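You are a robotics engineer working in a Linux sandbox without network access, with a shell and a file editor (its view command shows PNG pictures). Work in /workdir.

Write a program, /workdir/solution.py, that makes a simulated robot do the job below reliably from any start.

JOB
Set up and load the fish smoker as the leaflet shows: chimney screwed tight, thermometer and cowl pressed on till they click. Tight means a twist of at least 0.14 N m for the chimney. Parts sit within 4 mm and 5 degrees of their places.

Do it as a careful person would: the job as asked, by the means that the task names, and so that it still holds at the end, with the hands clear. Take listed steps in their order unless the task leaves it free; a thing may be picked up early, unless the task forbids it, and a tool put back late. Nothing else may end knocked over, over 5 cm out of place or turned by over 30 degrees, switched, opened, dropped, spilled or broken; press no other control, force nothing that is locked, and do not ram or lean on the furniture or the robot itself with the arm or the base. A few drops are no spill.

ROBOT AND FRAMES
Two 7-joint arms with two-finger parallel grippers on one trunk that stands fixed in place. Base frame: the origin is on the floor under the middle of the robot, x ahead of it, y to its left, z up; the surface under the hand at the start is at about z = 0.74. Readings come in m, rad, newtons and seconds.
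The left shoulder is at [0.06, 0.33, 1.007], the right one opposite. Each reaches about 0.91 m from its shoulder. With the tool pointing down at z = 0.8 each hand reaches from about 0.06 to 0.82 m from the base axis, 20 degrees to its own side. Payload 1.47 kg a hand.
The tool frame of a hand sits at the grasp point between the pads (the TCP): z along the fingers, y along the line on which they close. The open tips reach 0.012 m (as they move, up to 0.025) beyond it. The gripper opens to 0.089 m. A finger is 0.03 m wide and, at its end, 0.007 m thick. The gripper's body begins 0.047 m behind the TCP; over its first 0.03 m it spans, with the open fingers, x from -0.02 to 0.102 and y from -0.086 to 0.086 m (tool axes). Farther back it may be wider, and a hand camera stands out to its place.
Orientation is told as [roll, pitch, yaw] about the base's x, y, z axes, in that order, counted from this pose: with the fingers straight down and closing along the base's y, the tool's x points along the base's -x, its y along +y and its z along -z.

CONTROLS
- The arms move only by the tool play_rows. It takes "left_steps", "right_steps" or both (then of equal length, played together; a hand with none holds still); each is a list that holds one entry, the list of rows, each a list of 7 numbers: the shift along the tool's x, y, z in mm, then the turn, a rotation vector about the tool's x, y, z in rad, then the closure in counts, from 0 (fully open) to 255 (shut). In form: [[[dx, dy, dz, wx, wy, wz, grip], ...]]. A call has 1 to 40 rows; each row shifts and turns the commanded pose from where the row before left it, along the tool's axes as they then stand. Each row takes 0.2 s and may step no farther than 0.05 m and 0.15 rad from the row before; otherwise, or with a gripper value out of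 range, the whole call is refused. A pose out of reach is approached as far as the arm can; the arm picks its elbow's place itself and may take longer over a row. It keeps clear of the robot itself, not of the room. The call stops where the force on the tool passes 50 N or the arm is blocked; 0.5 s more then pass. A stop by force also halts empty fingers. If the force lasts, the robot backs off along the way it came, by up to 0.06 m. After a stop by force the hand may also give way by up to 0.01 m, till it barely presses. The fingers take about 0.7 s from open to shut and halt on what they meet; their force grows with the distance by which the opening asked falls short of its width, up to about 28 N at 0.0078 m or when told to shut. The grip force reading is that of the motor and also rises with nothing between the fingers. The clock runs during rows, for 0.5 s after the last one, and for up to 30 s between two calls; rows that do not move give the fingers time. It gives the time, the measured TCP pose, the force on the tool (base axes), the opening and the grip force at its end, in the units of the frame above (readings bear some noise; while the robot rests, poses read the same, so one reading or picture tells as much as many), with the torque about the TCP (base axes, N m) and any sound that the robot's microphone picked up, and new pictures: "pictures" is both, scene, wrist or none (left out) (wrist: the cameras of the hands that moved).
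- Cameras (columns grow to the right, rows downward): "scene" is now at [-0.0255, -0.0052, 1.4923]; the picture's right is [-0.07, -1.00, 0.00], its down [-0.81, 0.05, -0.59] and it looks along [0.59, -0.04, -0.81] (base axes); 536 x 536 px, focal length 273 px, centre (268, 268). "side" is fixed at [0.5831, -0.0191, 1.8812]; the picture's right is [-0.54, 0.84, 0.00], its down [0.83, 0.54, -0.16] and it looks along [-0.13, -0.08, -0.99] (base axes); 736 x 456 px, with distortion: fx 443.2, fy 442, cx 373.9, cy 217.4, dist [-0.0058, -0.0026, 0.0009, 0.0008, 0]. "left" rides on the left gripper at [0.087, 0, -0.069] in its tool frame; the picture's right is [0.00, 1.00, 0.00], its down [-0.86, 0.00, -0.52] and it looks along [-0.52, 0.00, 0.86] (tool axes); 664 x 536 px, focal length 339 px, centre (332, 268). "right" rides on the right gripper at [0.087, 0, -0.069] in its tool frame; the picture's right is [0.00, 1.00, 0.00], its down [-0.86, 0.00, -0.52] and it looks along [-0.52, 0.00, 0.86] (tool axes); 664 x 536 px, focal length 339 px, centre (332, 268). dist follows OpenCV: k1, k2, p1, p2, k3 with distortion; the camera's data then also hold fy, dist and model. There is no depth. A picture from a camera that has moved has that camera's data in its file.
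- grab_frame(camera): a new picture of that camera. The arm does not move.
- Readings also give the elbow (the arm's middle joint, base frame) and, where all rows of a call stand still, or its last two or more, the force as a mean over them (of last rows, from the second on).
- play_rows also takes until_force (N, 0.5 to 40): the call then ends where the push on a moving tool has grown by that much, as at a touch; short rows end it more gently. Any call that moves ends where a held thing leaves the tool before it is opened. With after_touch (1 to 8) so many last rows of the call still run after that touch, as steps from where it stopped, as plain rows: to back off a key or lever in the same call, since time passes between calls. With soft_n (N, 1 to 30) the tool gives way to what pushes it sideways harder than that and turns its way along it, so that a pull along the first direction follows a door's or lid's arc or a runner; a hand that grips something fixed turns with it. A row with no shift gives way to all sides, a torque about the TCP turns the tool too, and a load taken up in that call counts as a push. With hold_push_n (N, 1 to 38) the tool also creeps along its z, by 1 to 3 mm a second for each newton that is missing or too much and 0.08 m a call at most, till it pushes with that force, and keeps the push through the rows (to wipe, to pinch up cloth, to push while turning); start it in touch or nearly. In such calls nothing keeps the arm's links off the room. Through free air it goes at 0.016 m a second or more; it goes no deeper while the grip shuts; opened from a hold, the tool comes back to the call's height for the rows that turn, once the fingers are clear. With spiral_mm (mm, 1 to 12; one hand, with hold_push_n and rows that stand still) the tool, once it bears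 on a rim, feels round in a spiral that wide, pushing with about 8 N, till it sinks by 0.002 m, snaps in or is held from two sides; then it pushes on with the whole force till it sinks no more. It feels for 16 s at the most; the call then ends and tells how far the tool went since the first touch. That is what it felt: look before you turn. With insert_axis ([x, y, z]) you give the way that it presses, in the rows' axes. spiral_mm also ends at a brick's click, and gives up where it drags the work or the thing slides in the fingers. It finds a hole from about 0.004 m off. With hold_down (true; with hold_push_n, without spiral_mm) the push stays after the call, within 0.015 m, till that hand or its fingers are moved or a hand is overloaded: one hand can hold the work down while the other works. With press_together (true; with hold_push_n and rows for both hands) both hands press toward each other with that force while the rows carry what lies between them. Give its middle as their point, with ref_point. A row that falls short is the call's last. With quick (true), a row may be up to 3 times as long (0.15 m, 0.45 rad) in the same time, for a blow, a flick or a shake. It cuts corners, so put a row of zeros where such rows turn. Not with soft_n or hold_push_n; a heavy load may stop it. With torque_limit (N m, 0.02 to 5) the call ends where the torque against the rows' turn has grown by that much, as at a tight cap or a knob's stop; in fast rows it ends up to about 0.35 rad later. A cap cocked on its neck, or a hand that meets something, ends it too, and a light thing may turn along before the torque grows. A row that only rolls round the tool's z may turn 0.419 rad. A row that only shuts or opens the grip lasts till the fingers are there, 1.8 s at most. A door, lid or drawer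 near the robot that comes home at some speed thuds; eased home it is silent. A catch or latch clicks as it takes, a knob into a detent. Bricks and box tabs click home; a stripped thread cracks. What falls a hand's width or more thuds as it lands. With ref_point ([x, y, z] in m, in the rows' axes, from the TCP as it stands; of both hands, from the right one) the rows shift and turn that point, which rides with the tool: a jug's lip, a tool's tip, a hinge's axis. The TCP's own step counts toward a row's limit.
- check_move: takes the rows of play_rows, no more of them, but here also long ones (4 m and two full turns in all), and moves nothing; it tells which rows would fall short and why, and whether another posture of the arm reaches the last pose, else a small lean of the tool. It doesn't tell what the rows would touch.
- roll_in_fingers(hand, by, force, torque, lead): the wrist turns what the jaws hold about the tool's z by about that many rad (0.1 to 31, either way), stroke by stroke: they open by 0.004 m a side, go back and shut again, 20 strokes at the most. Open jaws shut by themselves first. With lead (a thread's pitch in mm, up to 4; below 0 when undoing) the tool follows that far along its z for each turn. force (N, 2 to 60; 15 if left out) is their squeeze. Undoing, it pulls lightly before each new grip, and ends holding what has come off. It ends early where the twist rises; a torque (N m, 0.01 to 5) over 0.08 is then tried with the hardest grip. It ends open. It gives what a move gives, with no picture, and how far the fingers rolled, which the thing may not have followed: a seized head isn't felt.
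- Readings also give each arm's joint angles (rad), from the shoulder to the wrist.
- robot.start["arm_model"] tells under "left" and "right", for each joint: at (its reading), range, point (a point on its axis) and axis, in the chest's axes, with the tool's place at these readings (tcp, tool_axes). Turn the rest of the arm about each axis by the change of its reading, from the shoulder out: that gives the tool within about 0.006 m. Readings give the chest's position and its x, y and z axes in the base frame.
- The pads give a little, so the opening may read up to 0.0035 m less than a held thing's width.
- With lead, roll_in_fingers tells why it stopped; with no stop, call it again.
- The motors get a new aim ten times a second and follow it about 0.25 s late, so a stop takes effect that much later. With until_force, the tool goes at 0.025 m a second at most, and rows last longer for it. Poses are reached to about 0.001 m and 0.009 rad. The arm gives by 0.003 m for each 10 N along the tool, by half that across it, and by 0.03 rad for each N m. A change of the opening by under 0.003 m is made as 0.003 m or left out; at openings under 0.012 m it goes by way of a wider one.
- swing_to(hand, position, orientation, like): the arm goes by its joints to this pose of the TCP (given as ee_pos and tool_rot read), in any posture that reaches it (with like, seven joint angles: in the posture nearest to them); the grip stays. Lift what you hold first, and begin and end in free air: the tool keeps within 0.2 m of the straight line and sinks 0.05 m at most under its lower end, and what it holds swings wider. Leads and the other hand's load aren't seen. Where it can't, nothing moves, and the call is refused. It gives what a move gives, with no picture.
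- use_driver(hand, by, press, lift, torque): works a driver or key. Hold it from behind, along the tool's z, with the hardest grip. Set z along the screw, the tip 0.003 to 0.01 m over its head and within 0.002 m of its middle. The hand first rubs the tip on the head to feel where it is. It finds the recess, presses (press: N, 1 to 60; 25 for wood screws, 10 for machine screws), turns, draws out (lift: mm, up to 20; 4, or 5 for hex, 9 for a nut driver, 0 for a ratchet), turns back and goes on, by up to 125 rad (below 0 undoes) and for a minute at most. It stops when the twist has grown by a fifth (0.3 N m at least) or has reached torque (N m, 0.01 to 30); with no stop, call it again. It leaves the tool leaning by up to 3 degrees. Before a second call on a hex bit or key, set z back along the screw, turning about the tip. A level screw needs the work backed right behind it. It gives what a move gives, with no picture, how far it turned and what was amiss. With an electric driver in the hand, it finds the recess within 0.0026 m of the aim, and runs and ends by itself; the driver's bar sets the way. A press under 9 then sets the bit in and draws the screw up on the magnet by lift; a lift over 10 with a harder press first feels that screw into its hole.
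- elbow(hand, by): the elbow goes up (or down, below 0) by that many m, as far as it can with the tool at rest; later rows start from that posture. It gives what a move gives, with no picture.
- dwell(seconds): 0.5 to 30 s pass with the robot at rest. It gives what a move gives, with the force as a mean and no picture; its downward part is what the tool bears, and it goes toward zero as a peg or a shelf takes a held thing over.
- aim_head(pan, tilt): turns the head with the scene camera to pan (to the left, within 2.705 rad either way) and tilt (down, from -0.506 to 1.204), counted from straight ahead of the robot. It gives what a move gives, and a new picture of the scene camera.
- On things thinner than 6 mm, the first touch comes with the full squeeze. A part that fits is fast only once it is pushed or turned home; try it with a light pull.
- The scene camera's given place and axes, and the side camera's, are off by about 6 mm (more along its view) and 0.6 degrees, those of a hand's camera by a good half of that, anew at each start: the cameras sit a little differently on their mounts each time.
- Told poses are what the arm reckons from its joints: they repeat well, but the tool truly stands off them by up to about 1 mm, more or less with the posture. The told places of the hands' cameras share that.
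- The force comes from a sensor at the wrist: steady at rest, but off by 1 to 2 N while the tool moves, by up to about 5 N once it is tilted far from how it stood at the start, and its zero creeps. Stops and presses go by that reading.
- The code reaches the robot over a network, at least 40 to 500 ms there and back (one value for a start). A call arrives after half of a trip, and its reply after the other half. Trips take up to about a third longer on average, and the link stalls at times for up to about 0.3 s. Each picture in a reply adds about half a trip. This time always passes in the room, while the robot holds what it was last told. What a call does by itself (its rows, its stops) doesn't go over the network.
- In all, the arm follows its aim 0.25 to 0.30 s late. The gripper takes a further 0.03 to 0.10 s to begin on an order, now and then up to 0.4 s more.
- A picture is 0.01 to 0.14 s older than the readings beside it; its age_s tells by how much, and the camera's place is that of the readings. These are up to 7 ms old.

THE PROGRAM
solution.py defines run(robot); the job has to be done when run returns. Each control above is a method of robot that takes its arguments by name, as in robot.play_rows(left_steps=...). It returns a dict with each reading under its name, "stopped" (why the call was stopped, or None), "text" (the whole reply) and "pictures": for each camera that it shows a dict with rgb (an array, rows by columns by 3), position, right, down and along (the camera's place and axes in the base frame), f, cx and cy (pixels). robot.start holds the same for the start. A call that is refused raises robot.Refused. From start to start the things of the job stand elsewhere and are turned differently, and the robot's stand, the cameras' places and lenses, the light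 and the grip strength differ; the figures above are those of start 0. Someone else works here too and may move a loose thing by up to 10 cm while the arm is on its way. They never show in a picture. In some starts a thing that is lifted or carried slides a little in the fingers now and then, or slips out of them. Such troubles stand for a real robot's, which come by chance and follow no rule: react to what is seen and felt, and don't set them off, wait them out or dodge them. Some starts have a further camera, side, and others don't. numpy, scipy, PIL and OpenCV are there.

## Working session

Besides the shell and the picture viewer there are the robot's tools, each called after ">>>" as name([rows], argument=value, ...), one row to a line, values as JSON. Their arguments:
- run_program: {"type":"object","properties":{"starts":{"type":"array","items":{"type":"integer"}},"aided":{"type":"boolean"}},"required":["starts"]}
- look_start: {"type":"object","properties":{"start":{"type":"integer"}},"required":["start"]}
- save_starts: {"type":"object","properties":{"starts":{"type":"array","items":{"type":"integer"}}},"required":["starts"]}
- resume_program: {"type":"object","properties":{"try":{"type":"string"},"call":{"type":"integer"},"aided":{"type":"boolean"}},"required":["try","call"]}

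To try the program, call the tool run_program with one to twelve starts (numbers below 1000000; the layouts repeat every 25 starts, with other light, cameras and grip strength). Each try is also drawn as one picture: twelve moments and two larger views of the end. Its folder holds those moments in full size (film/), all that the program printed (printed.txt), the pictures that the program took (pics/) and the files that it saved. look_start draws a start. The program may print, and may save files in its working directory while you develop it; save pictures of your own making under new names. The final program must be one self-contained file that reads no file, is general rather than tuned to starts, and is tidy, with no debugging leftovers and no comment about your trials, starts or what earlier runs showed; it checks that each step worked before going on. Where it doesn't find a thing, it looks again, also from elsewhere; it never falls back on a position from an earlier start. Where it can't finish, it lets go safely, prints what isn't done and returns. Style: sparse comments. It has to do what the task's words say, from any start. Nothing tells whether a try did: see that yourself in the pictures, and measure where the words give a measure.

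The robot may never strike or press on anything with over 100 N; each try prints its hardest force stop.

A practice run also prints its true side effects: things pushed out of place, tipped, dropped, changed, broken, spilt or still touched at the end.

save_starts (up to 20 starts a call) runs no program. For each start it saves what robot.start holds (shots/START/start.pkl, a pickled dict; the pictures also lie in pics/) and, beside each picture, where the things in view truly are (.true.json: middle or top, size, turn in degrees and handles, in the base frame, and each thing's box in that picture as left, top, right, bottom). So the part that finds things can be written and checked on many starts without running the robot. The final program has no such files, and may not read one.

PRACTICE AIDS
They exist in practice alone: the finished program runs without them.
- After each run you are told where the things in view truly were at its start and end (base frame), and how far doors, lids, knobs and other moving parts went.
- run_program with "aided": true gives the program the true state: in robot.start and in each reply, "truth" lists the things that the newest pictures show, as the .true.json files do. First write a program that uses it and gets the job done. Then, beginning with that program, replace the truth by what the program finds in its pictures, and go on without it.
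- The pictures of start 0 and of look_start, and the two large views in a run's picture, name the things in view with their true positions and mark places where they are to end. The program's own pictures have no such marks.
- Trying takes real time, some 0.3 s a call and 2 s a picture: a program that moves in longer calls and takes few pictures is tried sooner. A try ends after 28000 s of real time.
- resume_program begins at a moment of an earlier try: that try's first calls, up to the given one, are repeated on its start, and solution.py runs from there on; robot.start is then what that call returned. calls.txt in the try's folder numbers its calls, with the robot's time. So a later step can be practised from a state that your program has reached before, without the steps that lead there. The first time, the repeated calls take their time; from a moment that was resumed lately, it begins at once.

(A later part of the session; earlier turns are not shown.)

View /workdir/pics/m0.png

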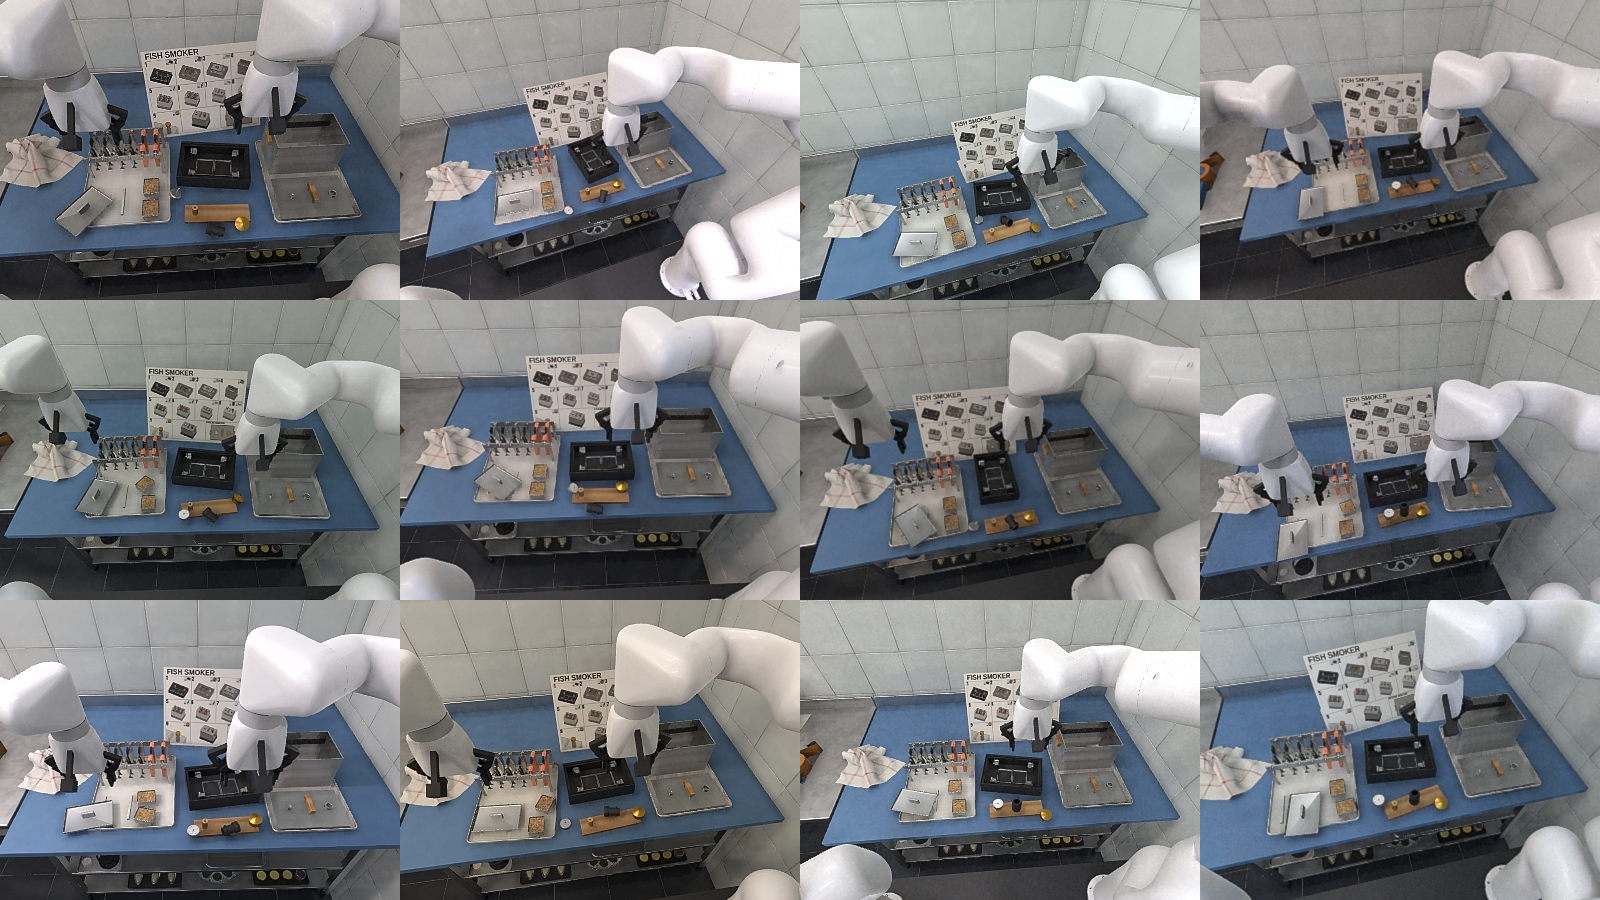

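View /workdir/pics/m1.png

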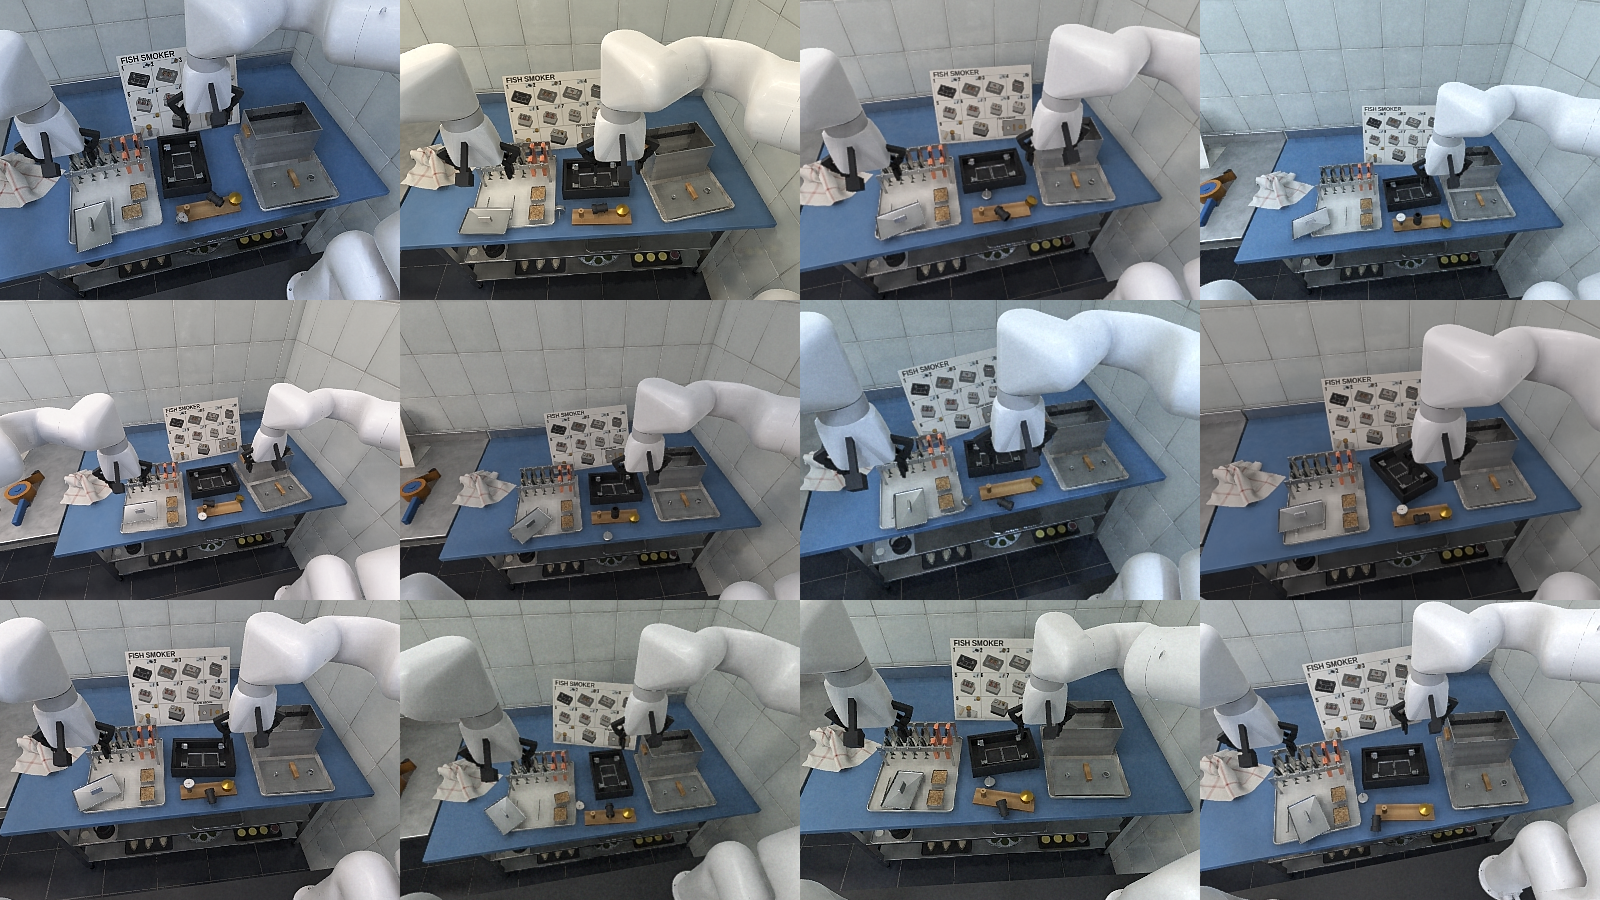

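>>> look_start(start=10)

```text
time: 0.0
left_ee_pos: [0.3382, 0.6183, 1.0844]
left_tool_rot: [0.0, 0.0, 0.0]
left_force: [0.0, 0.0, 0.0]
left_wrist_torque: [0.0, 0.0, 0.0]
left_opening: 0.0888
left_grasp_force: 0.2
left_joint angles: [-0.559, -0.271, -0.209, 1.977, -0.056, 1.429, 2.389]
left_elbow: [0.0299, 0.324, 1.3028]
right_ee_pos: [0.446, -0.1219, 1.0137]
right_tool_rot: [0.0, 0.002, 0.0]
right_force: [0.0, 0.0, 0.0]
right_wrist_torque: [0.0, 0.0, 0.0]
right_opening: 0.0888
right_grasp_force: 0.1
right_joint angles: [0.724, -0.133, -0.216, 2.047, -0.03, 1.225, -2.623]
right_elbow: [0.0759, -0.33, 1.304]
chest position: [-0.0001, 0.0002, 1.007]
chest axes: [[1.0, -0.0002, 0.0], [0.0002, 1.0, 0.0], [0.0, 0.0, 1.0]]
head pan, tilt: [-0.072, 0.934]
pictures: runs/003_start10/pics/000_scene.png, runs/003_start10/pics/000_right.png, runs/003_start10/pics/000_left.png, runs/003_start10/pics/000_side.png
```

```bash
cd /workdir; mkdir -p dev; cat > dev/base.py <<'E'
import numpy as np, cv2, pickle
from scipy.spatial.transform import Rotation as Rot
R0=np.diag([-1.,1.,-1.])
def rpy2R(rpy): return Rot.from_euler('xyz',rpy).as_matrix()@R0
def R2rpy(R): return Rot.from_matrix(R@R0.T).as_euler('xyz')
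class B:
    def __init__(s,robot):
        s.r=robot; s.last=robot.start; s.grip={'left':0,'right':0}
    def pose(s,h): return np.array(s.last[h+'_ee_pos']),rpy2R(s.last[h+'_tool_rot'])
    def rows(s,h,p1,R1,grip=None,step=0.04,rs=0.14):
        p,R=s.pose(h)
        if grip is not None: s.grip[h]=grip
        rv=Rot.from_matrix(R.T@R1).as_rotvec()
        n=int(max(1,np.ceil(np.linalg.norm(p1-p)/step),np.ceil(np.linalg.norm(rv)/rs)))
        out=[]
        for i in range(n):
            Ri=R@Rot.from_rotvec(rv*i/n).as_matrix()
            out.append([float(x) for x in list(Ri.T@(p1-p)/n*1000)+list(rv/n)]+[s.grip[h]])
        return out
    def go(s,h,p,R,grip=None,pictures='none',step=0.04,**k):
        rows=s.rows(h,np.array(p,float),R,grip,step)
        for i in range(0,len(rows),40):
            s.last=s.r.play_rows(**{h+'_steps':[rows[i:i+40]]},pictures=pictures,**k)
        print(h,'go',np.round(p,4),'->',s.last[h+'_ee_pos'],s.last[h+'_tool_rot'],s.last['stopped'],s.last[h+'_joint angles'],s.last[h+'_force'])
        return s.last
    def look(s,h,target,dist,yaw=0,tilt=0,pictures='wrist'):
        # camera axis at target; tilt 0: looking straight down, >0 looking forward
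        R=rpy2R([0,0.543-tilt,yaw])
        al=R@np.array([-0.517,0,0.856]); c=np.array(target)-al*dist
        return s.go(h,c-R@np.array([0.087,0,-0.069]),R,pictures=pictures)
E
cat dev/base.py > solution.py; cat >> solution.py <<'E'
def run(robot):
    b=B(robot)
    b.go('left',[0.40,0.40,1.06],rpy2R([0,0,0]))
    r=b.look('right',[0.78,-0.06,0.87],0.36,0,0.9)
    print(r['text'])
    print(r.keys())
    b.look('right',[0.78,-0.14,0.93],0.2,0,0.9)
    b.look('right',[0.78,0.02,0.93],0.2,0,0.9)
    b.look('right',[0.76,0.02,0.84],0.22,0,0.7)
    b.look('right',[0.76,-0.14,0.84],0.22,0,0.7)
E
```

```text
(no output)
```

>>> run_program(starts=[10], aided=true)

```text
start 10: the program ran to its end; ended at 10 s after 6 calls; force stops 0; side effects: none; picture: runs/004_start10/film.png
truly, at the start (base frame, m): fire box middle [0.527, -0.091, 0.767], turned -101.0 degrees; drip plate middle [0.433, 0.294, 0.765], turned -105.0 degrees; smoke chamber middle [0.621, -0.407, 0.811], turned -90.0 degrees; wood chip pan middle [0.397, 0.123, 0.755], turned -90.0 degrees; wood chip pan middle [0.489, 0.142, 0.755], turned 90.0 degrees; sprat rod middle [0.604, 0.306, 0.81], turned -90.0 degrees; salmon rod middle [0.604, 0.142, 0.814], turned -90.0 degrees; sprat rod middle [0.604, 0.265, 0.81], turned -90.0 degrees; sprat rod middle [0.604, 0.224, 0.81], turned -90.0 degrees; salmon rod middle [0.604, 0.101, 0.814], turned -90.0 degrees; sprat rod middle [0.604, 0.183, 0.81], turned -90.0 degrees; smoker lid middle [0.449, -0.406, 0.764], turned -90.0 degrees; thermometer middle [0.376, -0.022, 0.778], turned -90.0 degrees; chimney middle [0.376, -0.09, 0.778], turned -90.0 degrees; chimney cowl middle [0.337, -0.193, 0.761], turned -143.0 degrees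; fittings holder middle [0.376, -0.09, 0.763], turned -90.0 degrees
truly, at the end (base frame, m): fire box middle [0.527, -0.091, 0.767], turned -101.0 degrees; drip plate middle [0.433, 0.294, 0.765], turned -105.0 degrees; smoke chamber middle [0.621, -0.407, 0.811], turned -90.0 degrees; wood chip pan middle [0.397, 0.123, 0.755], turned -90.0 degrees; wood chip pan middle [0.489, 0.142, 0.755], turned 90.0 degrees; sprat rod middle [0.604, 0.306, 0.81], turned -90.0 degrees; salmon rod middle [0.604, 0.142, 0.814], turned -90.0 degrees; sprat rod middle [0.604, 0.265, 0.81], turned -90.0 degrees; sprat rod middle [0.604, 0.224, 0.81], turned -90.0 degrees; salmon rod middle [0.604, 0.101, 0.814], turned -90.0 degrees; sprat rod middle [0.604, 0.183, 0.81], turned -90.0 degrees; smoker lid middle [0.449, -0.406, 0.764], turned -90.0 degrees; thermometer middle [0.376, -0.022, 0.778], turned -90.0 degrees; chimney middle [0.376, -0.09, 0.778], turned -90.0 degrees; chimney cowl middle [0.337, -0.193, 0.761], turned -143.0 degrees; fish smoker leaflet middle [0.842, -0.126, 0.873], turned -90.0 degrees
left go [0.4  0.4  1.06] -> [0.3995, 0.399, 1.0597] [0.002, 0.0, -0.002] None [-0.398, -0.457, 0.157, 2.206, 0.068, 1.388, 2.871] [0.0, 0.4, 0.4]
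right go [ 0.6036 -0.06    1.0594] -> [0.6032, -0.0597, 1.0589] [-0.002, -0.358, 0.0] None [0.7, 0.195, -0.201, 1.649, -0.162, 0.993, -2.564] [-0.2, 0.2, -0.5]
time: 3.8
left_ee_pos: [0.3995, 0.4, 1.0596]
left_tool_rot: [0.0, 0.0, 0.0]
left_force: [0.2, 0.1, 0.2]
left_wrist_torque: [-0.01, 0.04, 0.02]
left_opening: 0.0888
left_grasp_force: 0.1
left_joint angles: [-0.4, -0.457, 0.155, 2.206, 0.07, 1.388, 2.869]
left_elbow: [-0.013, 0.29, 1.2931]
right_ee_pos: [0.6032, -0.0597, 1.0589]
right_tool_rot: [-0.002, -0.358, 0.0]
right_force: [-0.2, 0.2, -0.5]
right_wrist_torque: [-0.03, -0.04, -0.01]
right_opening: 0.0888
right_grasp_force: 0.0
right_joint angles: [0.7, 0.195, -0.201, 1.649, -0.162, 0.993, -2.564]
right_elbow: [0.149, -0.269, 1.2839]
right joints allow a turn about the tool's z of: [5.76, -0.524]
chest position: [-0.0001, 0.0002, 1.007]
chest axes: [[1.0, 0.0001, 0.0], [-0.0001, 1.0, 0.0], [0.0, 0.0, 1.0]]
head pan, tilt: [-0.072, 0.934]
dict_keys(['stopped', 'text', 'time', 'left_ee_pos', 'left_tool_rot', 'left_force', 'left_wrist_torque', 'left_opening', 'left_grasp_force', 'left_joint angles', 'left_elbow', 'right_ee_pos', 'right_tool_rot', 'right_force', 'right_wrist_torque', 'right_opening', 'right_grasp_force', 'right_joint angles', 'right_elbow', "right joints allow a turn about the tool's z of", 'chest position', 'chest axes', 'head pan, tilt', 'truth', 'pictures'])
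right go [ 0.7289 -0.14    1.02  ] -> [0.7287, -0.1402, 1.0202] [-0.002, -0.358, 0.0] None [0.452, 0.52, -0.202, 1.311, -0.003, 0.976, -2.847] [-0.1, 0.4, -0.2]
right go [0.7289 0.02   1.02  ] -> [0.729, 0.0198, 1.0207] [0.0, -0.359, 0.0] None [0.599, 0.942, -0.195, 0.593, -0.016, 1.297, -2.632] [0.0, 0.3, 0.0]
right go [0.7149 0.02   0.9537] -> [0.7204, 0.0193, 0.9874] [0.009, -0.26, 0.0] None [0.559, 1.07, -0.155, 0.417, 0.021, 1.426, -2.642] [-0.2, 0.5, 0.2]
right go [ 0.7149 -0.14    0.9537] -> [0.7145, -0.1404, 0.9529] [0.0, -0.157, 0.002] None [0.384, 0.653, -0.136, 1.211, 0.042, 1.133, -2.875] [-0.1, 0.0, 0.3]
```

```bash
cd /workdir; ls -R runs/004_start10; cat runs/004_start10/calls.txt
```

```text
runs/004_start10:
calls.txt
film
film.png
pics
printed.txt
solution.py

runs/004_start10/film:
00_0s.png
01_0s.png
02_0s.png
03_5s.png
04_5s.png
05_5s.png
06_5s.png
07_5s.png
08_5s.png
09_10s.png
10_10s.png
11_10s.png

runs/004_start10/pics:
000_left.json
000_left.png
000_right.json
000_right.png
000_scene.json
000_scene.png
000_side.json
000_side.png
002_right.json
002_right.png
003_right.json
003_right.png
005_right.json
005_right.png
006_right.json
006_right.png
007_right.json
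007_right.png
1 2.0 s play_rows
2 3.8 s play_rows
3 5.4 s play_rows
4 7.2 s play_rows
5 8.5 s play_rows
6 10.4 s play_rows
```

View /workdir/runs/004_start10/film.png

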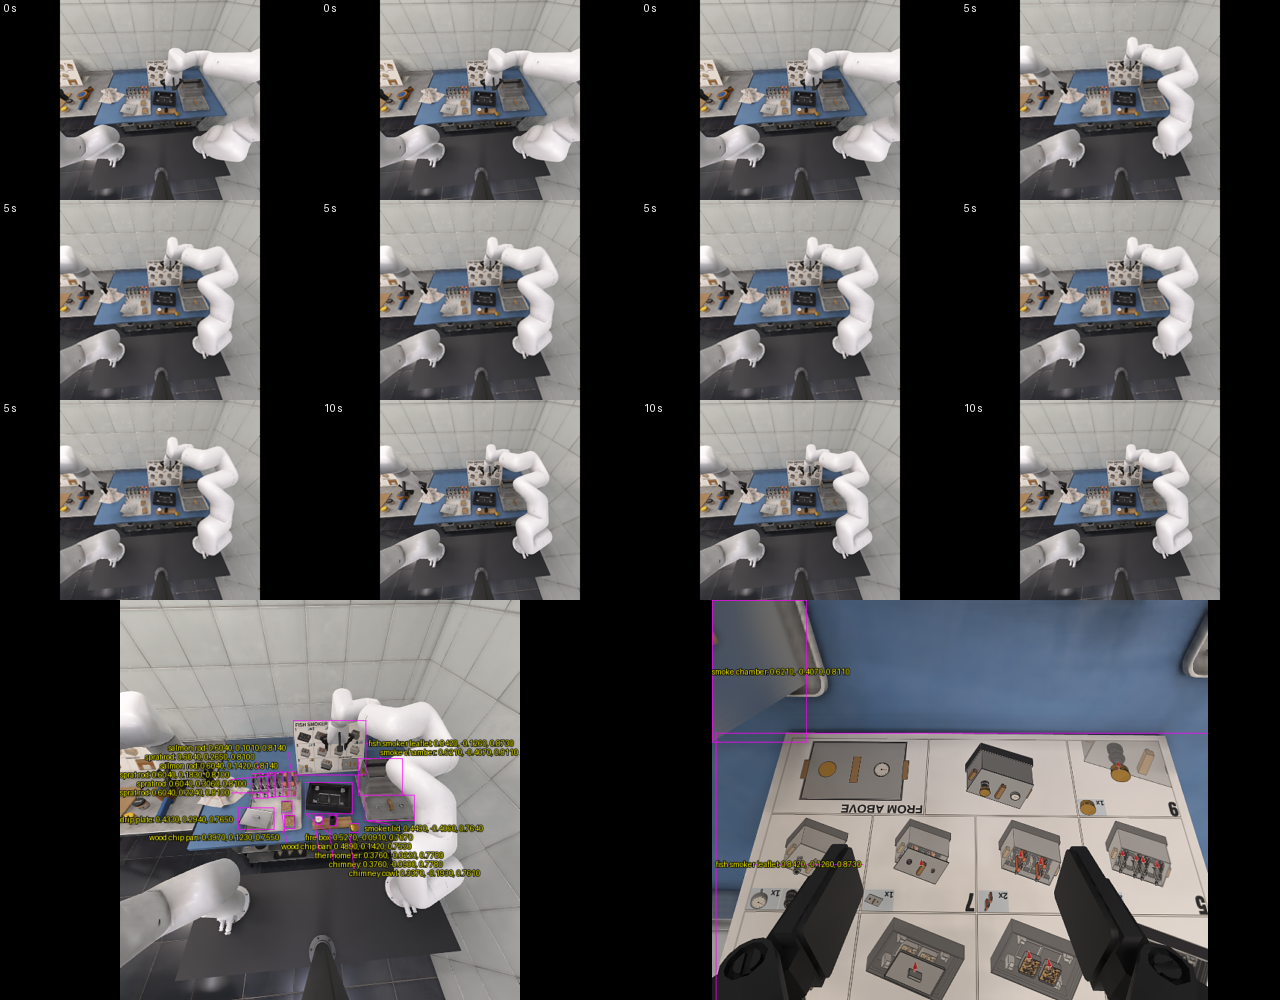

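```bash
cd /workdir; python3 - <<'E'
from PIL import Image
W=Image.new('RGB',(664*2,536*2))
for i,n in enumerate(['002','003','005','007']):
    W.paste(Image.open(f'runs/004_start10/pics/{n}_right.png').rotate(180),((i%2)*664,(i//2)*536))
W.save('pics/a.png')
E
```

```text
(no output)
```

View /workdir/pics/a.png

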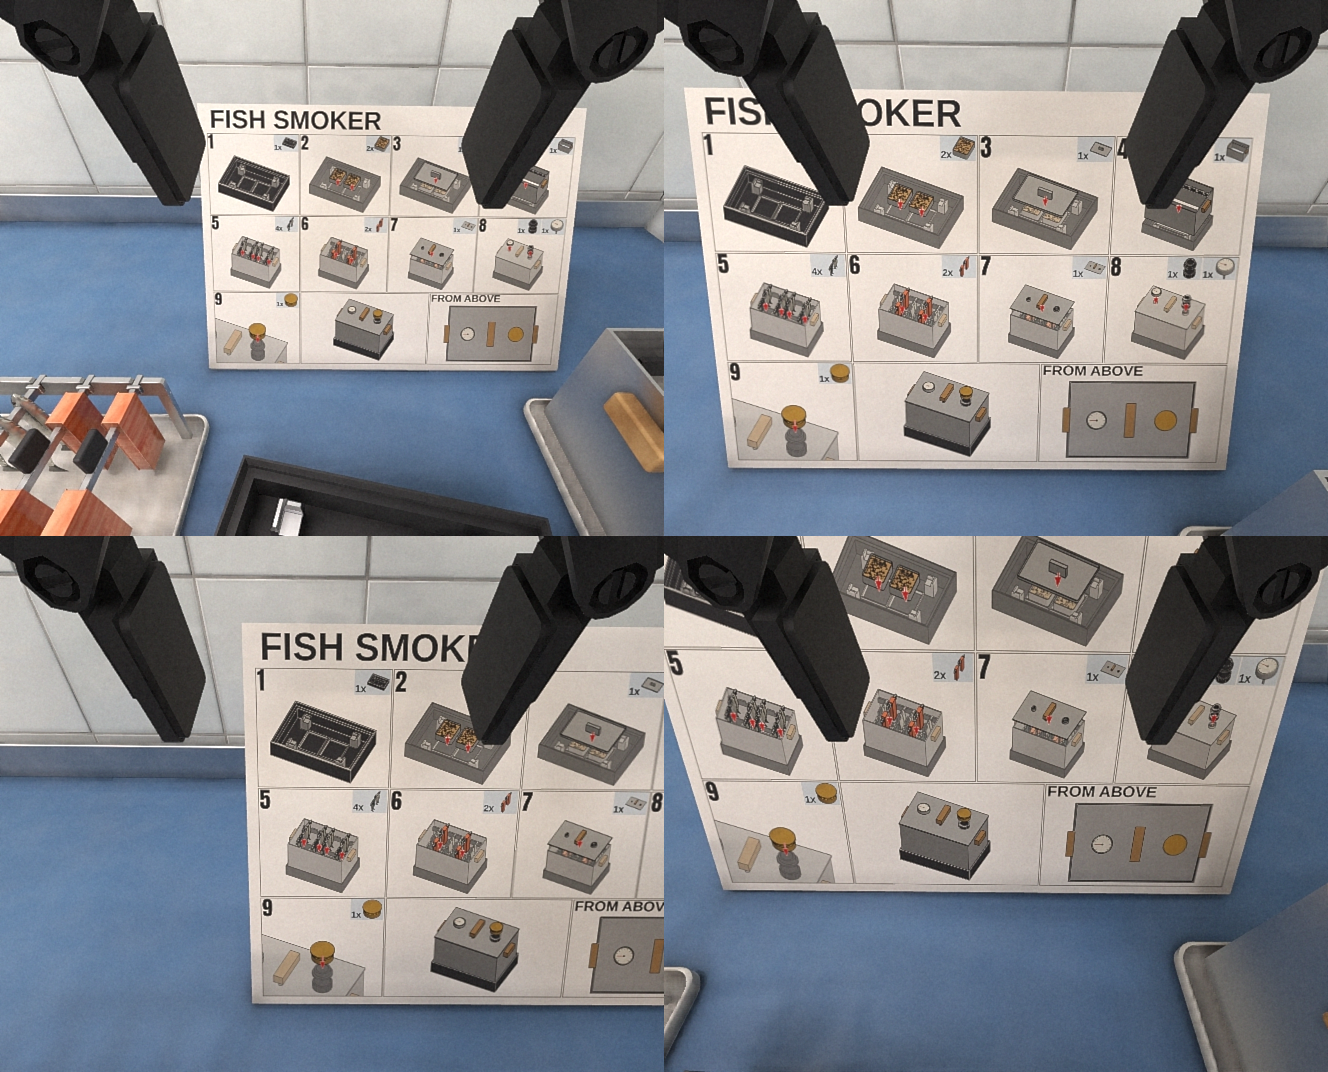

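```bash
cd /workdir; cat dev/base.py > solution.py; cat >> solution.py <<'E'
def run(robot):
    b=B(robot)
    b.go('left',[0.40,0.40,1.06],rpy2R([0,0,0]))
    r=b.look('right',[0.78,-0.1,0.87],0.30,0,0.9)
    L=[t for t in r['truth'] if 'leaflet' in t['name']] if isinstance(r['truth'],list) else None
    print(r['truth'])
    r=b.look('right',[0.78,-0.1,0.87],0.22,0,0.9)
    print(r['truth'])
E
```

```text
(no output)
```

>>> run_program(starts=[23], aided=true)

```text
start 23: the program ran to its end; ended at 6 s after 3 calls; force stops 0; side effects: none; picture: runs/005_start23/film.png
truly, at the start (base frame, m): fire box middle [0.5, -0.091, 0.767], turned -95.0 degrees; drip plate middle [0.349, 0.225, 0.765], turned 21.0 degrees; smoke chamber middle [0.536, -0.416, 0.811], turned -95.0 degrees; wood chip pan middle [0.336, 0.116, 0.755], turned -86.0 degrees; wood chip pan middle [0.418, 0.121, 0.755], turned -86.0 degrees; sprat rod middle [0.53, 0.312, 0.81], turned -86.0 degrees; salmon rod middle [0.541, 0.148, 0.814], turned -86.0 degrees; sprat rod middle [0.533, 0.271, 0.81], turned -86.0 degrees; sprat rod middle [0.536, 0.23, 0.81], turned -86.0 degrees; salmon rod middle [0.544, 0.107, 0.814], turned -86.0 degrees; sprat rod middle [0.538, 0.189, 0.81], turned -86.0 degrees; smoker lid middle [0.365, -0.401, 0.764], turned -95.0 degrees; thermometer middle [0.395, 0.04, 0.762], turned -45.0 degrees; chimney middle [0.286, 0.006, 0.764], turned 78.0 degrees; chimney cowl middle [0.303, -0.162, 0.766], turned -100.0 degrees; rod stand middle [0.452, 0.204, 0.792], turned -86.0 degrees
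truly, at the end (base frame, m): fire box middle [0.5, -0.091, 0.767], turned -95.0 degrees; drip plate middle [0.349, 0.225, 0.765], turned 21.0 degrees; smoke chamber middle [0.536, -0.416, 0.811], turned -95.0 degrees; wood chip pan middle [0.336, 0.116, 0.755], turned -86.0 degrees; wood chip pan middle [0.418, 0.121, 0.755], turned -86.0 degrees; sprat rod middle [0.53, 0.312, 0.81], turned -86.0 degrees; salmon rod middle [0.541, 0.148, 0.814], turned -86.0 degrees; sprat rod middle [0.533, 0.271, 0.81], turned -86.0 degrees; sprat rod middle [0.536, 0.23, 0.81], turned -86.0 degrees; salmon rod middle [0.544, 0.107, 0.814], turned -86.0 degrees; sprat rod middle [0.538, 0.189, 0.81], turned -86.0 degrees; smoker lid middle [0.365, -0.401, 0.764], turned -95.0 degrees; thermometer middle [0.395, 0.04, 0.762], turned -45.0 degrees; chimney middle [0.286, 0.006, 0.764], turned 78.0 degrees; chimney cowl middle [0.303, -0.162, 0.766], turned -100.0 degrees; fish smoker leaflet middle [0.803, -0.033, 0.873], turned -82.0 degrees
65], 'yaw': -82.0, 'tilt': 0, 'foot_top_z': [0.74, 1.005]}]
right go [ 0.7132 -0.1     0.9725] -> [0.7135, -0.0999, 0.9733] [-0.002, -0.354, 0.0] None [0.934, 0.67, -0.794, 1.396, 0.433, 0.922, -3.011] [1.3, -0.8, -0.1]
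[{'name': 'fire box', 'centre': [0.5, -0.091, 0.767], 'size': [0.238, 0.158, 0.055], 'yaw': -95.0, 'tilt': 0, 'foot_top_z': [0.74, 0.795]}, {'name': 'drip plate', 'centre': [0.349, 0.225, 0.765], 'size': [0.15, 0.1, 0.026], 'yaw': 21.0, 'tilt': 1, 'foot_top_z': [0.751, 0.779]}, {'name': 'smoke chamber', 'centre': [0.536, -0.416, 0.811], 'size': [0.256, 0.146, 0.135], 'yaw': -95.0, 'tilt': 0, 'foot_top_z': [0.744, 0.879]}, {'name': 'wood chip pan', 'centre': [0.336, 0.116, 0.755], 'size': [0.05, 0.06, 0.023], 'yaw': -86.0, 'tilt': 0, 'foot_top_z': [0.744, 0.767]}, {'name': 'wood chip pan', 'centre': [0.418, 0.121, 0.755], 'size': [0.05, 0.06, 0.023], 'yaw': -86.0, 'tilt': 0, 'foot_top_z': [0.744, 0.767]}, {'name': 'sprat rod', 'centre': [0.53, 0.312, 0.81], 'size': [0.02, 0.134, 0.105], 'yaw': -86.0, 'tilt': 0, 'foot_top_z': [0.758, 0.863]}, {'name': 'salmon rod', 'centre': [0.541, 0.148, 0.814], 'size': [0.016, 0.134, 0.098], 'yaw': -86.0, 'tilt': 0, 'foot_top_z': [0.765, 0.863]}, {'name': 'sprat rod', 'centre': [0.533, 0.271, 0.81], 'size': [0.02, 0.134, 0.105], 'yaw': -86.0, 'tilt': 0, 'foot_top_z': [0.758, 0.863]}, {'name': 'sprat rod', 'centre': [0.536, 0.23, 0.81], 'size': [0.02, 0.134, 0.105], 'yaw': -86.0, 'tilt': 0, 'foot_top_z': [0.758, 0.863]}, {'name': 'salmon rod', 'centre': [0.544, 0.107, 0.814], 'size': [0.016, 0.134, 0.098], 'yaw': -86.0, 'tilt': 0, 'foot_top_z': [0.765, 0.863]}, {'name': 'sprat rod', 'centre': [0.538, 0.189, 0.81], 'size': [0.02, 0.134, 0.105], 'yaw': -86.0, 'tilt': 0, 'foot_top_z': [0.758, 0.863]}, {'name': 'smoker lid', 'centre': [0.365, -0.401, 0.764], 'size': [0.23, 0.15, 0.04], 'yaw': -95.0, 'tilt': 0, 'foot_top_z': [0.744, 0.784]}, {'name': 'thermometer', 'centre': [0.395, 0.04, 0.762], 'size': [0.038, 0.038, 0.044], 'yaw': -45.0, 'tilt':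 180, 'foot_top_z': [0.74, 0.784]}, {'name': 'chimney', 'centre': [0.286, 0.006, 0.764], 'size': [0.036, 0.034, 0.052], 'yaw': 78.0, 'tilt': 71, 'foot_top_z': [0.74, 0.789]}, {'name': 'chimney cowl', 'centre': [0.303, -0.162, 0.766], 'size': [0.042, 0.042, 0.029], 'yaw': -100.0, 'tilt': 0, 'foot_top_z': [0.752, 0.781]}, {'name': 'fish smoker leaflet', 'centre': [0.803, -0.033, 0.873], 'size': [0.42, 0.193, 0.265], 'yaw': -82.0, 'tilt': 0, 'foot_top_z': [0.74, 1.005]}]
```

```bash
cd /workdir; python3 - <<'E'
import pickle, numpy as np, sys
sys.path.insert(0,'dev')
from base import *
np.set_printoptions(precision=4,suppress=True,linewidth=200)
for s in range(28):
    d=pickle.load(open(f'shots/{s}/start.pkl','rb'))
    P=d['pictures']
    o=f"{s} "
    for h in ('left','right'):
        p=np.array(d[h+'_ee_pos']);R=rpy2R(d[h+'_tool_rot']);c=P[h]
        o+=f"{h} {p} {np.round(R.T@(c['position']-p),3)} {np.round(R.T@c['along'],2)} f{c['f']} {c['rgb'].shape[:2]} {c['cx']} {c['cy']} {c.get('dist')} |"
    c=P['scene']
    print(o,'scene',c['position'],c['f'],c['rgb'].shape[:2],c.get('dist'),d['head pan, tilt'],d['chest position'],'side' in P, d['arm_model']['left']['point'][0],d['chest axes'][0])
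E
```

```text
0 left [0.4184 0.1969 1.0555] [ 0.086  0.    -0.071] [-0.52 -0.    0.85] f339.3 (536, 664) 332.0 268.0 None |right [ 0.4298 -0.1716  1.0634] [ 0.087  0.    -0.07 ] [-0.52 -0.    0.86] f339.3 (536, 664) 332.0 268.0 None | scene [-0.0255 -0.0052  1.4923] 272.6 (536, 536) None [-0.068, 0.941] [-0.0, -0.0, 1.007] True [0.06, 0.33, 0.0] [1.0, -0.0002, 0.0]
1 left [0.3833 0.5662 1.0786] [ 0.087 -0.001 -0.07 ] [-0.52  0.    0.86] f339.3 (536, 664) 332.0 268.0 None |right [ 0.4045 -0.2259  1.0436] [ 0.086  0.    -0.069] [-0.52 -0.    0.86] f339.3 (536, 664) 332.0 268.0 None | scene [-0.026  -0.0253  1.4947] 211.2 (536, 536) None [-0.321, 0.897] [-0.0, -0.0, 1.0071] True [0.06, 0.33, 0.0] [1.0, -0.0002, 0.0]
2 left [0.4772 0.6336 1.0249] [ 0.087  0.001 -0.071] [-0.52  0.    0.86] f339.3 (536, 664) 332.0 268.0 None |right [ 0.3978 -0.2368  1.0626] [ 0.087 -0.    -0.069] [-0.52  0.    0.86] f339.3 (536, 664) 332.0 268.0 None | scene [-0.0187 -0.0236  1.5069] 213.8 (536, 536) None [-0.276, 0.763] [0.0001, 0.0001, 1.007] True [0.06, 0.33, 0.0] [1.0, -0.0002, 0.0]
3 left [0.4457 0.1249 1.0184] [ 0.086 -0.001 -0.07 ] [-0.52  0.    0.86] f339.3 (536, 664) 332.0 268.0 None |right [ 0.4023 -0.2284  1.0351] [ 0.087  0.    -0.069] [-0.52  0.    0.86] f339.3 (536, 664) 332.0 268.0 None | scene [-0.0249 -0.0188  1.4956] 202.8 (536, 536) None [-0.239, 0.897] [0.0, 0.0, 1.007] True [0.06, 0.33, 0.0] [1.0, -0.0002, 0.0]
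4 left [0.54   0.351  0.9985] [ 0.086 -0.001 -0.071] [-0.52 -0.    0.86] f339.3 (536, 664) 332.0 268.0 None |right [ 0.4351 -0.1572  1.002 ] [ 0.087  0.001 -0.069] [-0.52  0.    0.85] f339.3 (536, 664) 332.0 268.0 None | scene [-0.0221 -0.0017  1.4965] 240.5 (536, 536) None [-0.021, 0.887] [0.0003, 0.0, 1.0071] True [0.06, 0.33, 0.0] [1.0, -0.0002, 0.0]
5 left [0.3085 0.6442 1.034 ] [ 0.088  0.001 -0.071] [-0.52 -0.    0.86] f339.3 (536, 664) 332.0 268.0 None |right [ 0.4518 -0.1018  1.0501] [ 0.086 -0.    -0.069] [-0.52 -0.    0.86] f339.3 (536, 664) 332.0 268.0 None | scene [-0.0234 -0.0037  1.4948] 250.5 (536, 536) None [-0.047, 0.908] [-0.0001, -0.0001, 1.0071] True [0.06, 0.33, 0.0] [1.0, 0.0, 0.0]
6 left [0.4555 0.2022 1.0852] [ 0.086  0.    -0.071] [-0.52 -0.    0.86] f339.3 (536, 664) 332.0 268.0 None |right [ 0.4324 -0.166   1.0574] [ 0.087  0.    -0.07 ] [-0.52 -0.    0.86] f339.3 (536, 664) 332.0 268.0 None | scene [-0.0249 -0.0144  1.4946] 216.5 (536, 536) None [-0.185, 0.911] [0.0, 0.0001, 1.007] True [0.06, 0.33, 0.0] [1.0, -0.0002, 0.0]
7 left [0.4342 0.1594 1.0181] [ 0.086 -0.001 -0.071] [-0.52 -0.    0.86] f339.3 (536, 664) 332.0 268.0 None |right [ 0.4096 -0.2155  1.0226] [ 0.086  0.    -0.07 ] [-0.52  0.    0.86] f339.3 (536, 664) 332.0 268.0 None | scene [-0.0184 -0.0175  1.5047] 242.5 (536, 536) None [-0.206, 0.787] [-0.0, -0.0002, 1.007] True [0.06, 0.33, 0.0] [1.0, -0.0002, 0.0]
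8 left [0.4529 0.2529 0.9974] [ 0.087  0.001 -0.07 ] [-0.52 -0.    0.86] f339.3 (536, 664) 332.0 268.0 None |right [ 0.3762 -0.1111  1.0794] [ 0.087 -0.    -0.07 ] [-0.52  0.    0.86] f339.3 (536, 664) 332.0 268.0 None | scene [-0.0185 -0.0024  1.5017] 278.0 (536, 536) None [-0.03, 0.824] [0.0, -0.0, 1.0072] True [0.06, 0.33, 0.0] [1.0, -0.0002, 0.0]
9 left [0.393  0.2459 1.0553] [ 0.087  0.001 -0.071] [-0.52 -0.    0.86] f339.3 (536, 664) 332.0 268.0 None |right [ 0.3708 -0.1261  1.0778] [ 0.087 -0.    -0.069] [-0.52 -0.    0.86] f339.3 (536, 664) 332.0 268.0 None | scene [-0.0223 -0.0105  1.497 ] 259.7 (536, 536) None [-0.131, 0.88] [0.0, 0.0, 1.0071] True [0.06, 0.33, 0.0] [1.0, -0.0002, 0.0]
10 left [0.3382 0.6183 1.0844] [ 0.085  0.001 -0.066] [-0.52  0.    0.86] f339.3 (536, 664) 332.0 268.0 None |right [ 0.446  -0.1219  1.0137] [ 0.087 -0.    -0.069] [-0.52  0.    0.86] f339.3 (536, 664) 332.0 268.0 None | scene [-0.025  -0.0055  1.4928] 223.7 (536, 536) None [-0.072, 0.934] [-0.0001, 0.0002, 1.007] True [0.06, 0.33, 0.0] [1.0, -0.0002, 0.0]
11 left [0.4447 0.6736 1.0418] [ 0.087 -0.    -0.07 ] [-0.52  0.    0.86] f339.3 (536, 664) 332.0 268.0 None |right [ 0.4178 -0.1979  1.0274] [ 0.086  0.    -0.07 ] [-0.52 -0.    0.86] f339.3 (536, 664) 332.0 268.0 None | scene [-0.0292 -0.0163  1.4898] 258.7 (536, 536) None [-0.22, 0.974] [0.0, -0.0, 1.0071] True [0.06, 0.33, 0.0] [1.0, -0.0002, 0.0]
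12 left [0.4237 0.1866 1.0185] [ 0.088  0.001 -0.071] [-0.52 -0.    0.86] f339.3 (536, 664) 332.0 268.0 None |right [ 0.4418 -0.138   1.056 ] [ 0.087 -0.001 -0.07 ] [-0.52 -0.    0.86] f339.3 (536, 664) 332.0 268.0 None | scene [-0.0278 -0.0178  1.492 ] 267.4 (536, 536) None [-0.236, 0.946] [-0.0001, 0.0001, 1.0069] True [0.06, 0.33, 0.0] [1.0, -0.0002, 0.0]
13 left [0.4084 0.2186 1.0488] [ 0.086 -0.    -0.071] [-0.52 -0.    0.86] f339.3 (536, 664) 332.0 268.0 None |right [ 0.3835 -0.0791  1.0716] [ 0.087  0.001 -0.069] [-0.52 -0.    0.86] f339.3 (536, 664) 332.0 268.0 None | scene [-0.0201 -0.0052  1.4994] 261.7 (536, 536) None [-0.063, 0.85] [-0.0, -0.0001, 1.0069] True [0.06, 0.33, 0.0] [1.0, -0.0002, 0.0]
14 left [0.4305 0.1713 1.0467] [ 0.088  0.    -0.071] [-0.52  0.    0.86] f339.3 (536, 664) 332.0 268.0 None |right [ 0.3939 -0.2425  1.0638] [ 0.086 -0.    -0.07 ] [-0.52  0.    0.86] f339.3 (536, 664) 332.0 268.0 None | scene [-0.0219 -0.0175  1.4993] 252.0 (536, 536) None [-0.216, 0.852] [0.0, 0.0001, 1.0068] True [0.06, 0.33, 0.0] [1.0, -0.0002, 0.0]
15 left [0.4513 0.667  1.0414] [ 0.087 -0.001 -0.071] [-0.52 -0.    0.86] f339.3 (536, 664) 332.0 268.0 None |right [ 0.425  -0.1844  1.0403] [ 0.086  0.    -0.07 ] [-0.52 -0.    0.86] f339.3 (536, 664) 332.0 268.0 None | scene [-0.0167 -0.0099  1.5055] 215.5 (536, 536) None [-0.117, 0.778] [-0.0001, -0.0001, 1.0071] True [0.06, 0.33, 0.0] [1.0, -0.0002, 0.0]
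16 left [0.442  0.1355 1.0324] [ 0.087 -0.001 -0.07 ] [-0.52  0.    0.86] f339.3 (536, 664) 332.0 268.0 None |right [ 0.454  -0.3264  1.0111] [ 0.086  0.001 -0.069] [-0.52 -0.    0.86] f339.3 (536, 664) 332.0 268.0 None | scene [-0.0198 -0.0157  1.5019] 199.9 (536, 536) None [-0.188, 0.82] [0.0002, 0.0001, 1.0071] True [0.06, 0.33, 0.0] [1.0, -0.0002, 0.0]
17 left [0.4519 0.666  0.9918] [ 0.086  0.    -0.071] [-0.51 -0.    0.86] f339.3 (536, 664) 332.0 268.0 None |right [ 0.4262 -0.1812  1.055 ] [ 0.087  0.    -0.07 ] [-0.51 -0.    0.86] f339.3 (536, 664) 332.0 268.0 None | scene [-0.0169 -0.01    1.5053] 211.6 (536, 536) None [-0.117, 0.78] [0.0001, -0.0001, 1.007] True [0.06, 0.33, 0.0] [1.0, -0.0002, 0.0]
18 left [0.3688 0.1312 1.1015] [ 0.087  0.001 -0.07 ] [-0.52 -0.    0.86] f339.3 (536, 664) 332.0 268.0 None |right [ 0.3607 -0.152   1.087 ] [ 0.087 -0.    -0.069] [-0.52  0.    0.86] f339.3 (536, 664) 332.0 268.0 None | scene [-0.024  -0.0198  1.4972] 263.4 (536, 536) None [-0.248, 0.878] [0.0001, 0.0001, 1.0069] True [0.06, 0.33, 0.0] [1.0, -0.0002, 0.0]
19 left [0.4524 0.6655 1.0426] [ 0.086  0.001 -0.071] [-0.52  0.    0.86] f339.3 (536, 664) 332.0 268.0 None |right [ 0.3602 -0.1528  1.0872] [ 0.087  0.    -0.069] [-0.52  0.    0.86] f339.3 (536, 664) 332.0 268.0 None | scene [-0.0203 -0.0141  1.5008] 258.3 (536, 536) None [-0.171, 0.834] [-0.0, 0.0, 1.0069] True [0.06, 0.33, 0.0] [1.0, -0.0002, 0.0]
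20 left [0.4099 0.2146 1.0563] [ 0.086  0.001 -0.07 ] [-0.52  0.    0.86] f339.3 (536, 664) 332.0 268.0 None |right [ 0.4273 -0.1777  1.0411] [ 0.087  0.    -0.069] [-0.52  0.    0.86] f339.3 (536, 664) 332.0 268.0 None | scene [-0.0246 -0.009   1.4938] 252.5 (536, 536) None [-0.115, 0.92] [0.0001, -0.0001, 1.0071] True [0.06, 0.33, 0.0] [1.0, -0.0002, 0.0]
21 left [0.3597 0.155  1.092 ] [ 0.086  0.001 -0.071] [-0.52  0.    0.86] f339.3 (536, 664) 332.0 268.0 None |right [ 0.4169 -0.2019  1.0797] [ 0.087  0.    -0.069] [-0.52  0.    0.86] f339.3 (536, 664) 332.0 268.0 None | scene [-0.0247 -0.0118  1.4941] 212.1 (536, 536) None [-0.15, 0.916] [0.0001, -0.0001, 1.007] True [0.06, 0.33, 0.0] [1.0, -0.0002, 0.0]
22 left [0.3987 0.2354 1.0801] [ 0.087 -0.001 -0.07 ] [-0.52  0.    0.86] f339.3 (536, 664) 332.0 268.0 None |right [ 0.4791 -0.1344  0.9939] [ 0.087  0.001 -0.069] [-0.52  0.    0.86] f339.3 (536, 664) 332.0 268.0 None | scene [-0.0262 -0.0044  1.4915] 265.2 (536, 536) None [-0.059, 0.951] [-0.0001, -0.0001, 1.0068] True [0.06, 0.33, 0.0] [1.0, -0.0002, 0.0]
23 left [0.4036 0.2268 1.033 ] [ 0.086 -0.    -0.07 ] [-0.52  0.    0.86] f339.3 (536, 664) 332.0 268.0 None |right [ 0.4331 -0.1636  1.024 ] [ 0.087  0.    -0.069] [-0.52  0.    0.86] f339.3 (536, 664) 332.0 268.0 None | scene [-0.0297 -0.0135  1.4886] 237.1 (536, 536) None [-0.185, 0.99] [0.0001, -0.0, 1.007] True [0.06, 0.33, 0.0] [1.0, -0.0002, 0.0]
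24 left [0.3874 0.2527 1.0898] [ 0.086  0.002 -0.071] [-0.52  0.    0.86] f339.3 (536, 664) 332.0 268.0 None |right [ 0.49   -0.1119  1.0261] [ 0.087 -0.    -0.069] [-0.52  0.    0.86] f339.3 (536, 664) 332.0 268.0 None | scene [-0.0287  0.0029  1.4884] 215.3 (536, 536) None [0.04, 0.993] [-0.0, -0.0, 1.007] True [0.06, 0.33, 0.0] [1.0, -0.0002, 0.0]
25 left [0.4007 0.231  1.0562] [ 0.087  0.002 -0.071] [-0.52 -0.    0.86] f339.3 (536, 664) 332.0 268.0 None |right [ 0.4556 -0.203   1.0114] [ 0.087 -0.001 -0.07 ] [-0.52 -0.    0.86] f339.3 (536, 664) 332.0 268.0 None | scene [-0.0248 -0.0052  1.4932] 277.9 (536, 536) None [-0.066, 0.929] [0.0, 0.0001, 1.007] True [0.06, 0.33, 0.0] [1.0, -0.0002, 0.0]
26 left [0.3702 0.1255 1.0802] [ 0.086 -0.001 -0.071] [-0.52 -0.    0.86] f339.3 (536, 664) 332.0 268.0 None |right [ 0.3963 -0.2397  1.1029] [ 0.086  0.    -0.069] [-0.52  0.    0.86] f339.3 (536, 664) 332.0 268.0 None | scene [-0.0298 -0.0213  1.4907] 273.1 (536, 536) None [-0.288, 0.962] [0.0001, -0.0, 1.007] True [0.06, 0.33, 0.0] [1.0, -0.0002, 0.0]
27 left [0.438  0.1501 1.0387] [ 0.087 -0.001 -0.071] [-0.52 -0.    0.86] f339.3 (536, 664) 332.0 268.0 None |right [ 0.4084 -0.2175  1.0849] [ 0.086  0.    -0.069] [-0.52 -0.    0.86] f339.3 (536, 664) 332.0 268.0 None | scene [-0.024  -0.0243  1.4989] 240.3 (536, 536) None [-0.302, 0.857] [0.0, -0.0, 1.007] True [0.06, 0.33, 0.0] [1.0, -0.0002, 0.0]
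```

```bash
cd /workdir; cat dev/base.py > solution.py; cat >> solution.py <<'E'
def run(robot):
    b=B(robot)
    b.go('left',[0.40,0.40,1.06],rpy2R([0,0,0]))
    ya=np.radians(8)
    c=np.array([0.803,-0.033,0.873])
    u=np.array([-np.sin(ya),np.cos(ya),0]); f=np.array([np.cos(ya),np.sin(ya),0])
    v=f*np.sin(0.6)+np.array([0,0,np.cos(0.6)])
    b.look('right',c,0.30,ya,0.9)
    for a,h in ((-0.15,-0.02),(-0.05,-0.02),(0.05,-0.02),(0.15,-0.02),(0.15,0.07),(0.05,0.07),(-0.05,0.07),(-0.15,0.07)):
        b.look('right',c+u*a+v*h,0.15,ya,0.95)
E
```

```text
(no output)
```

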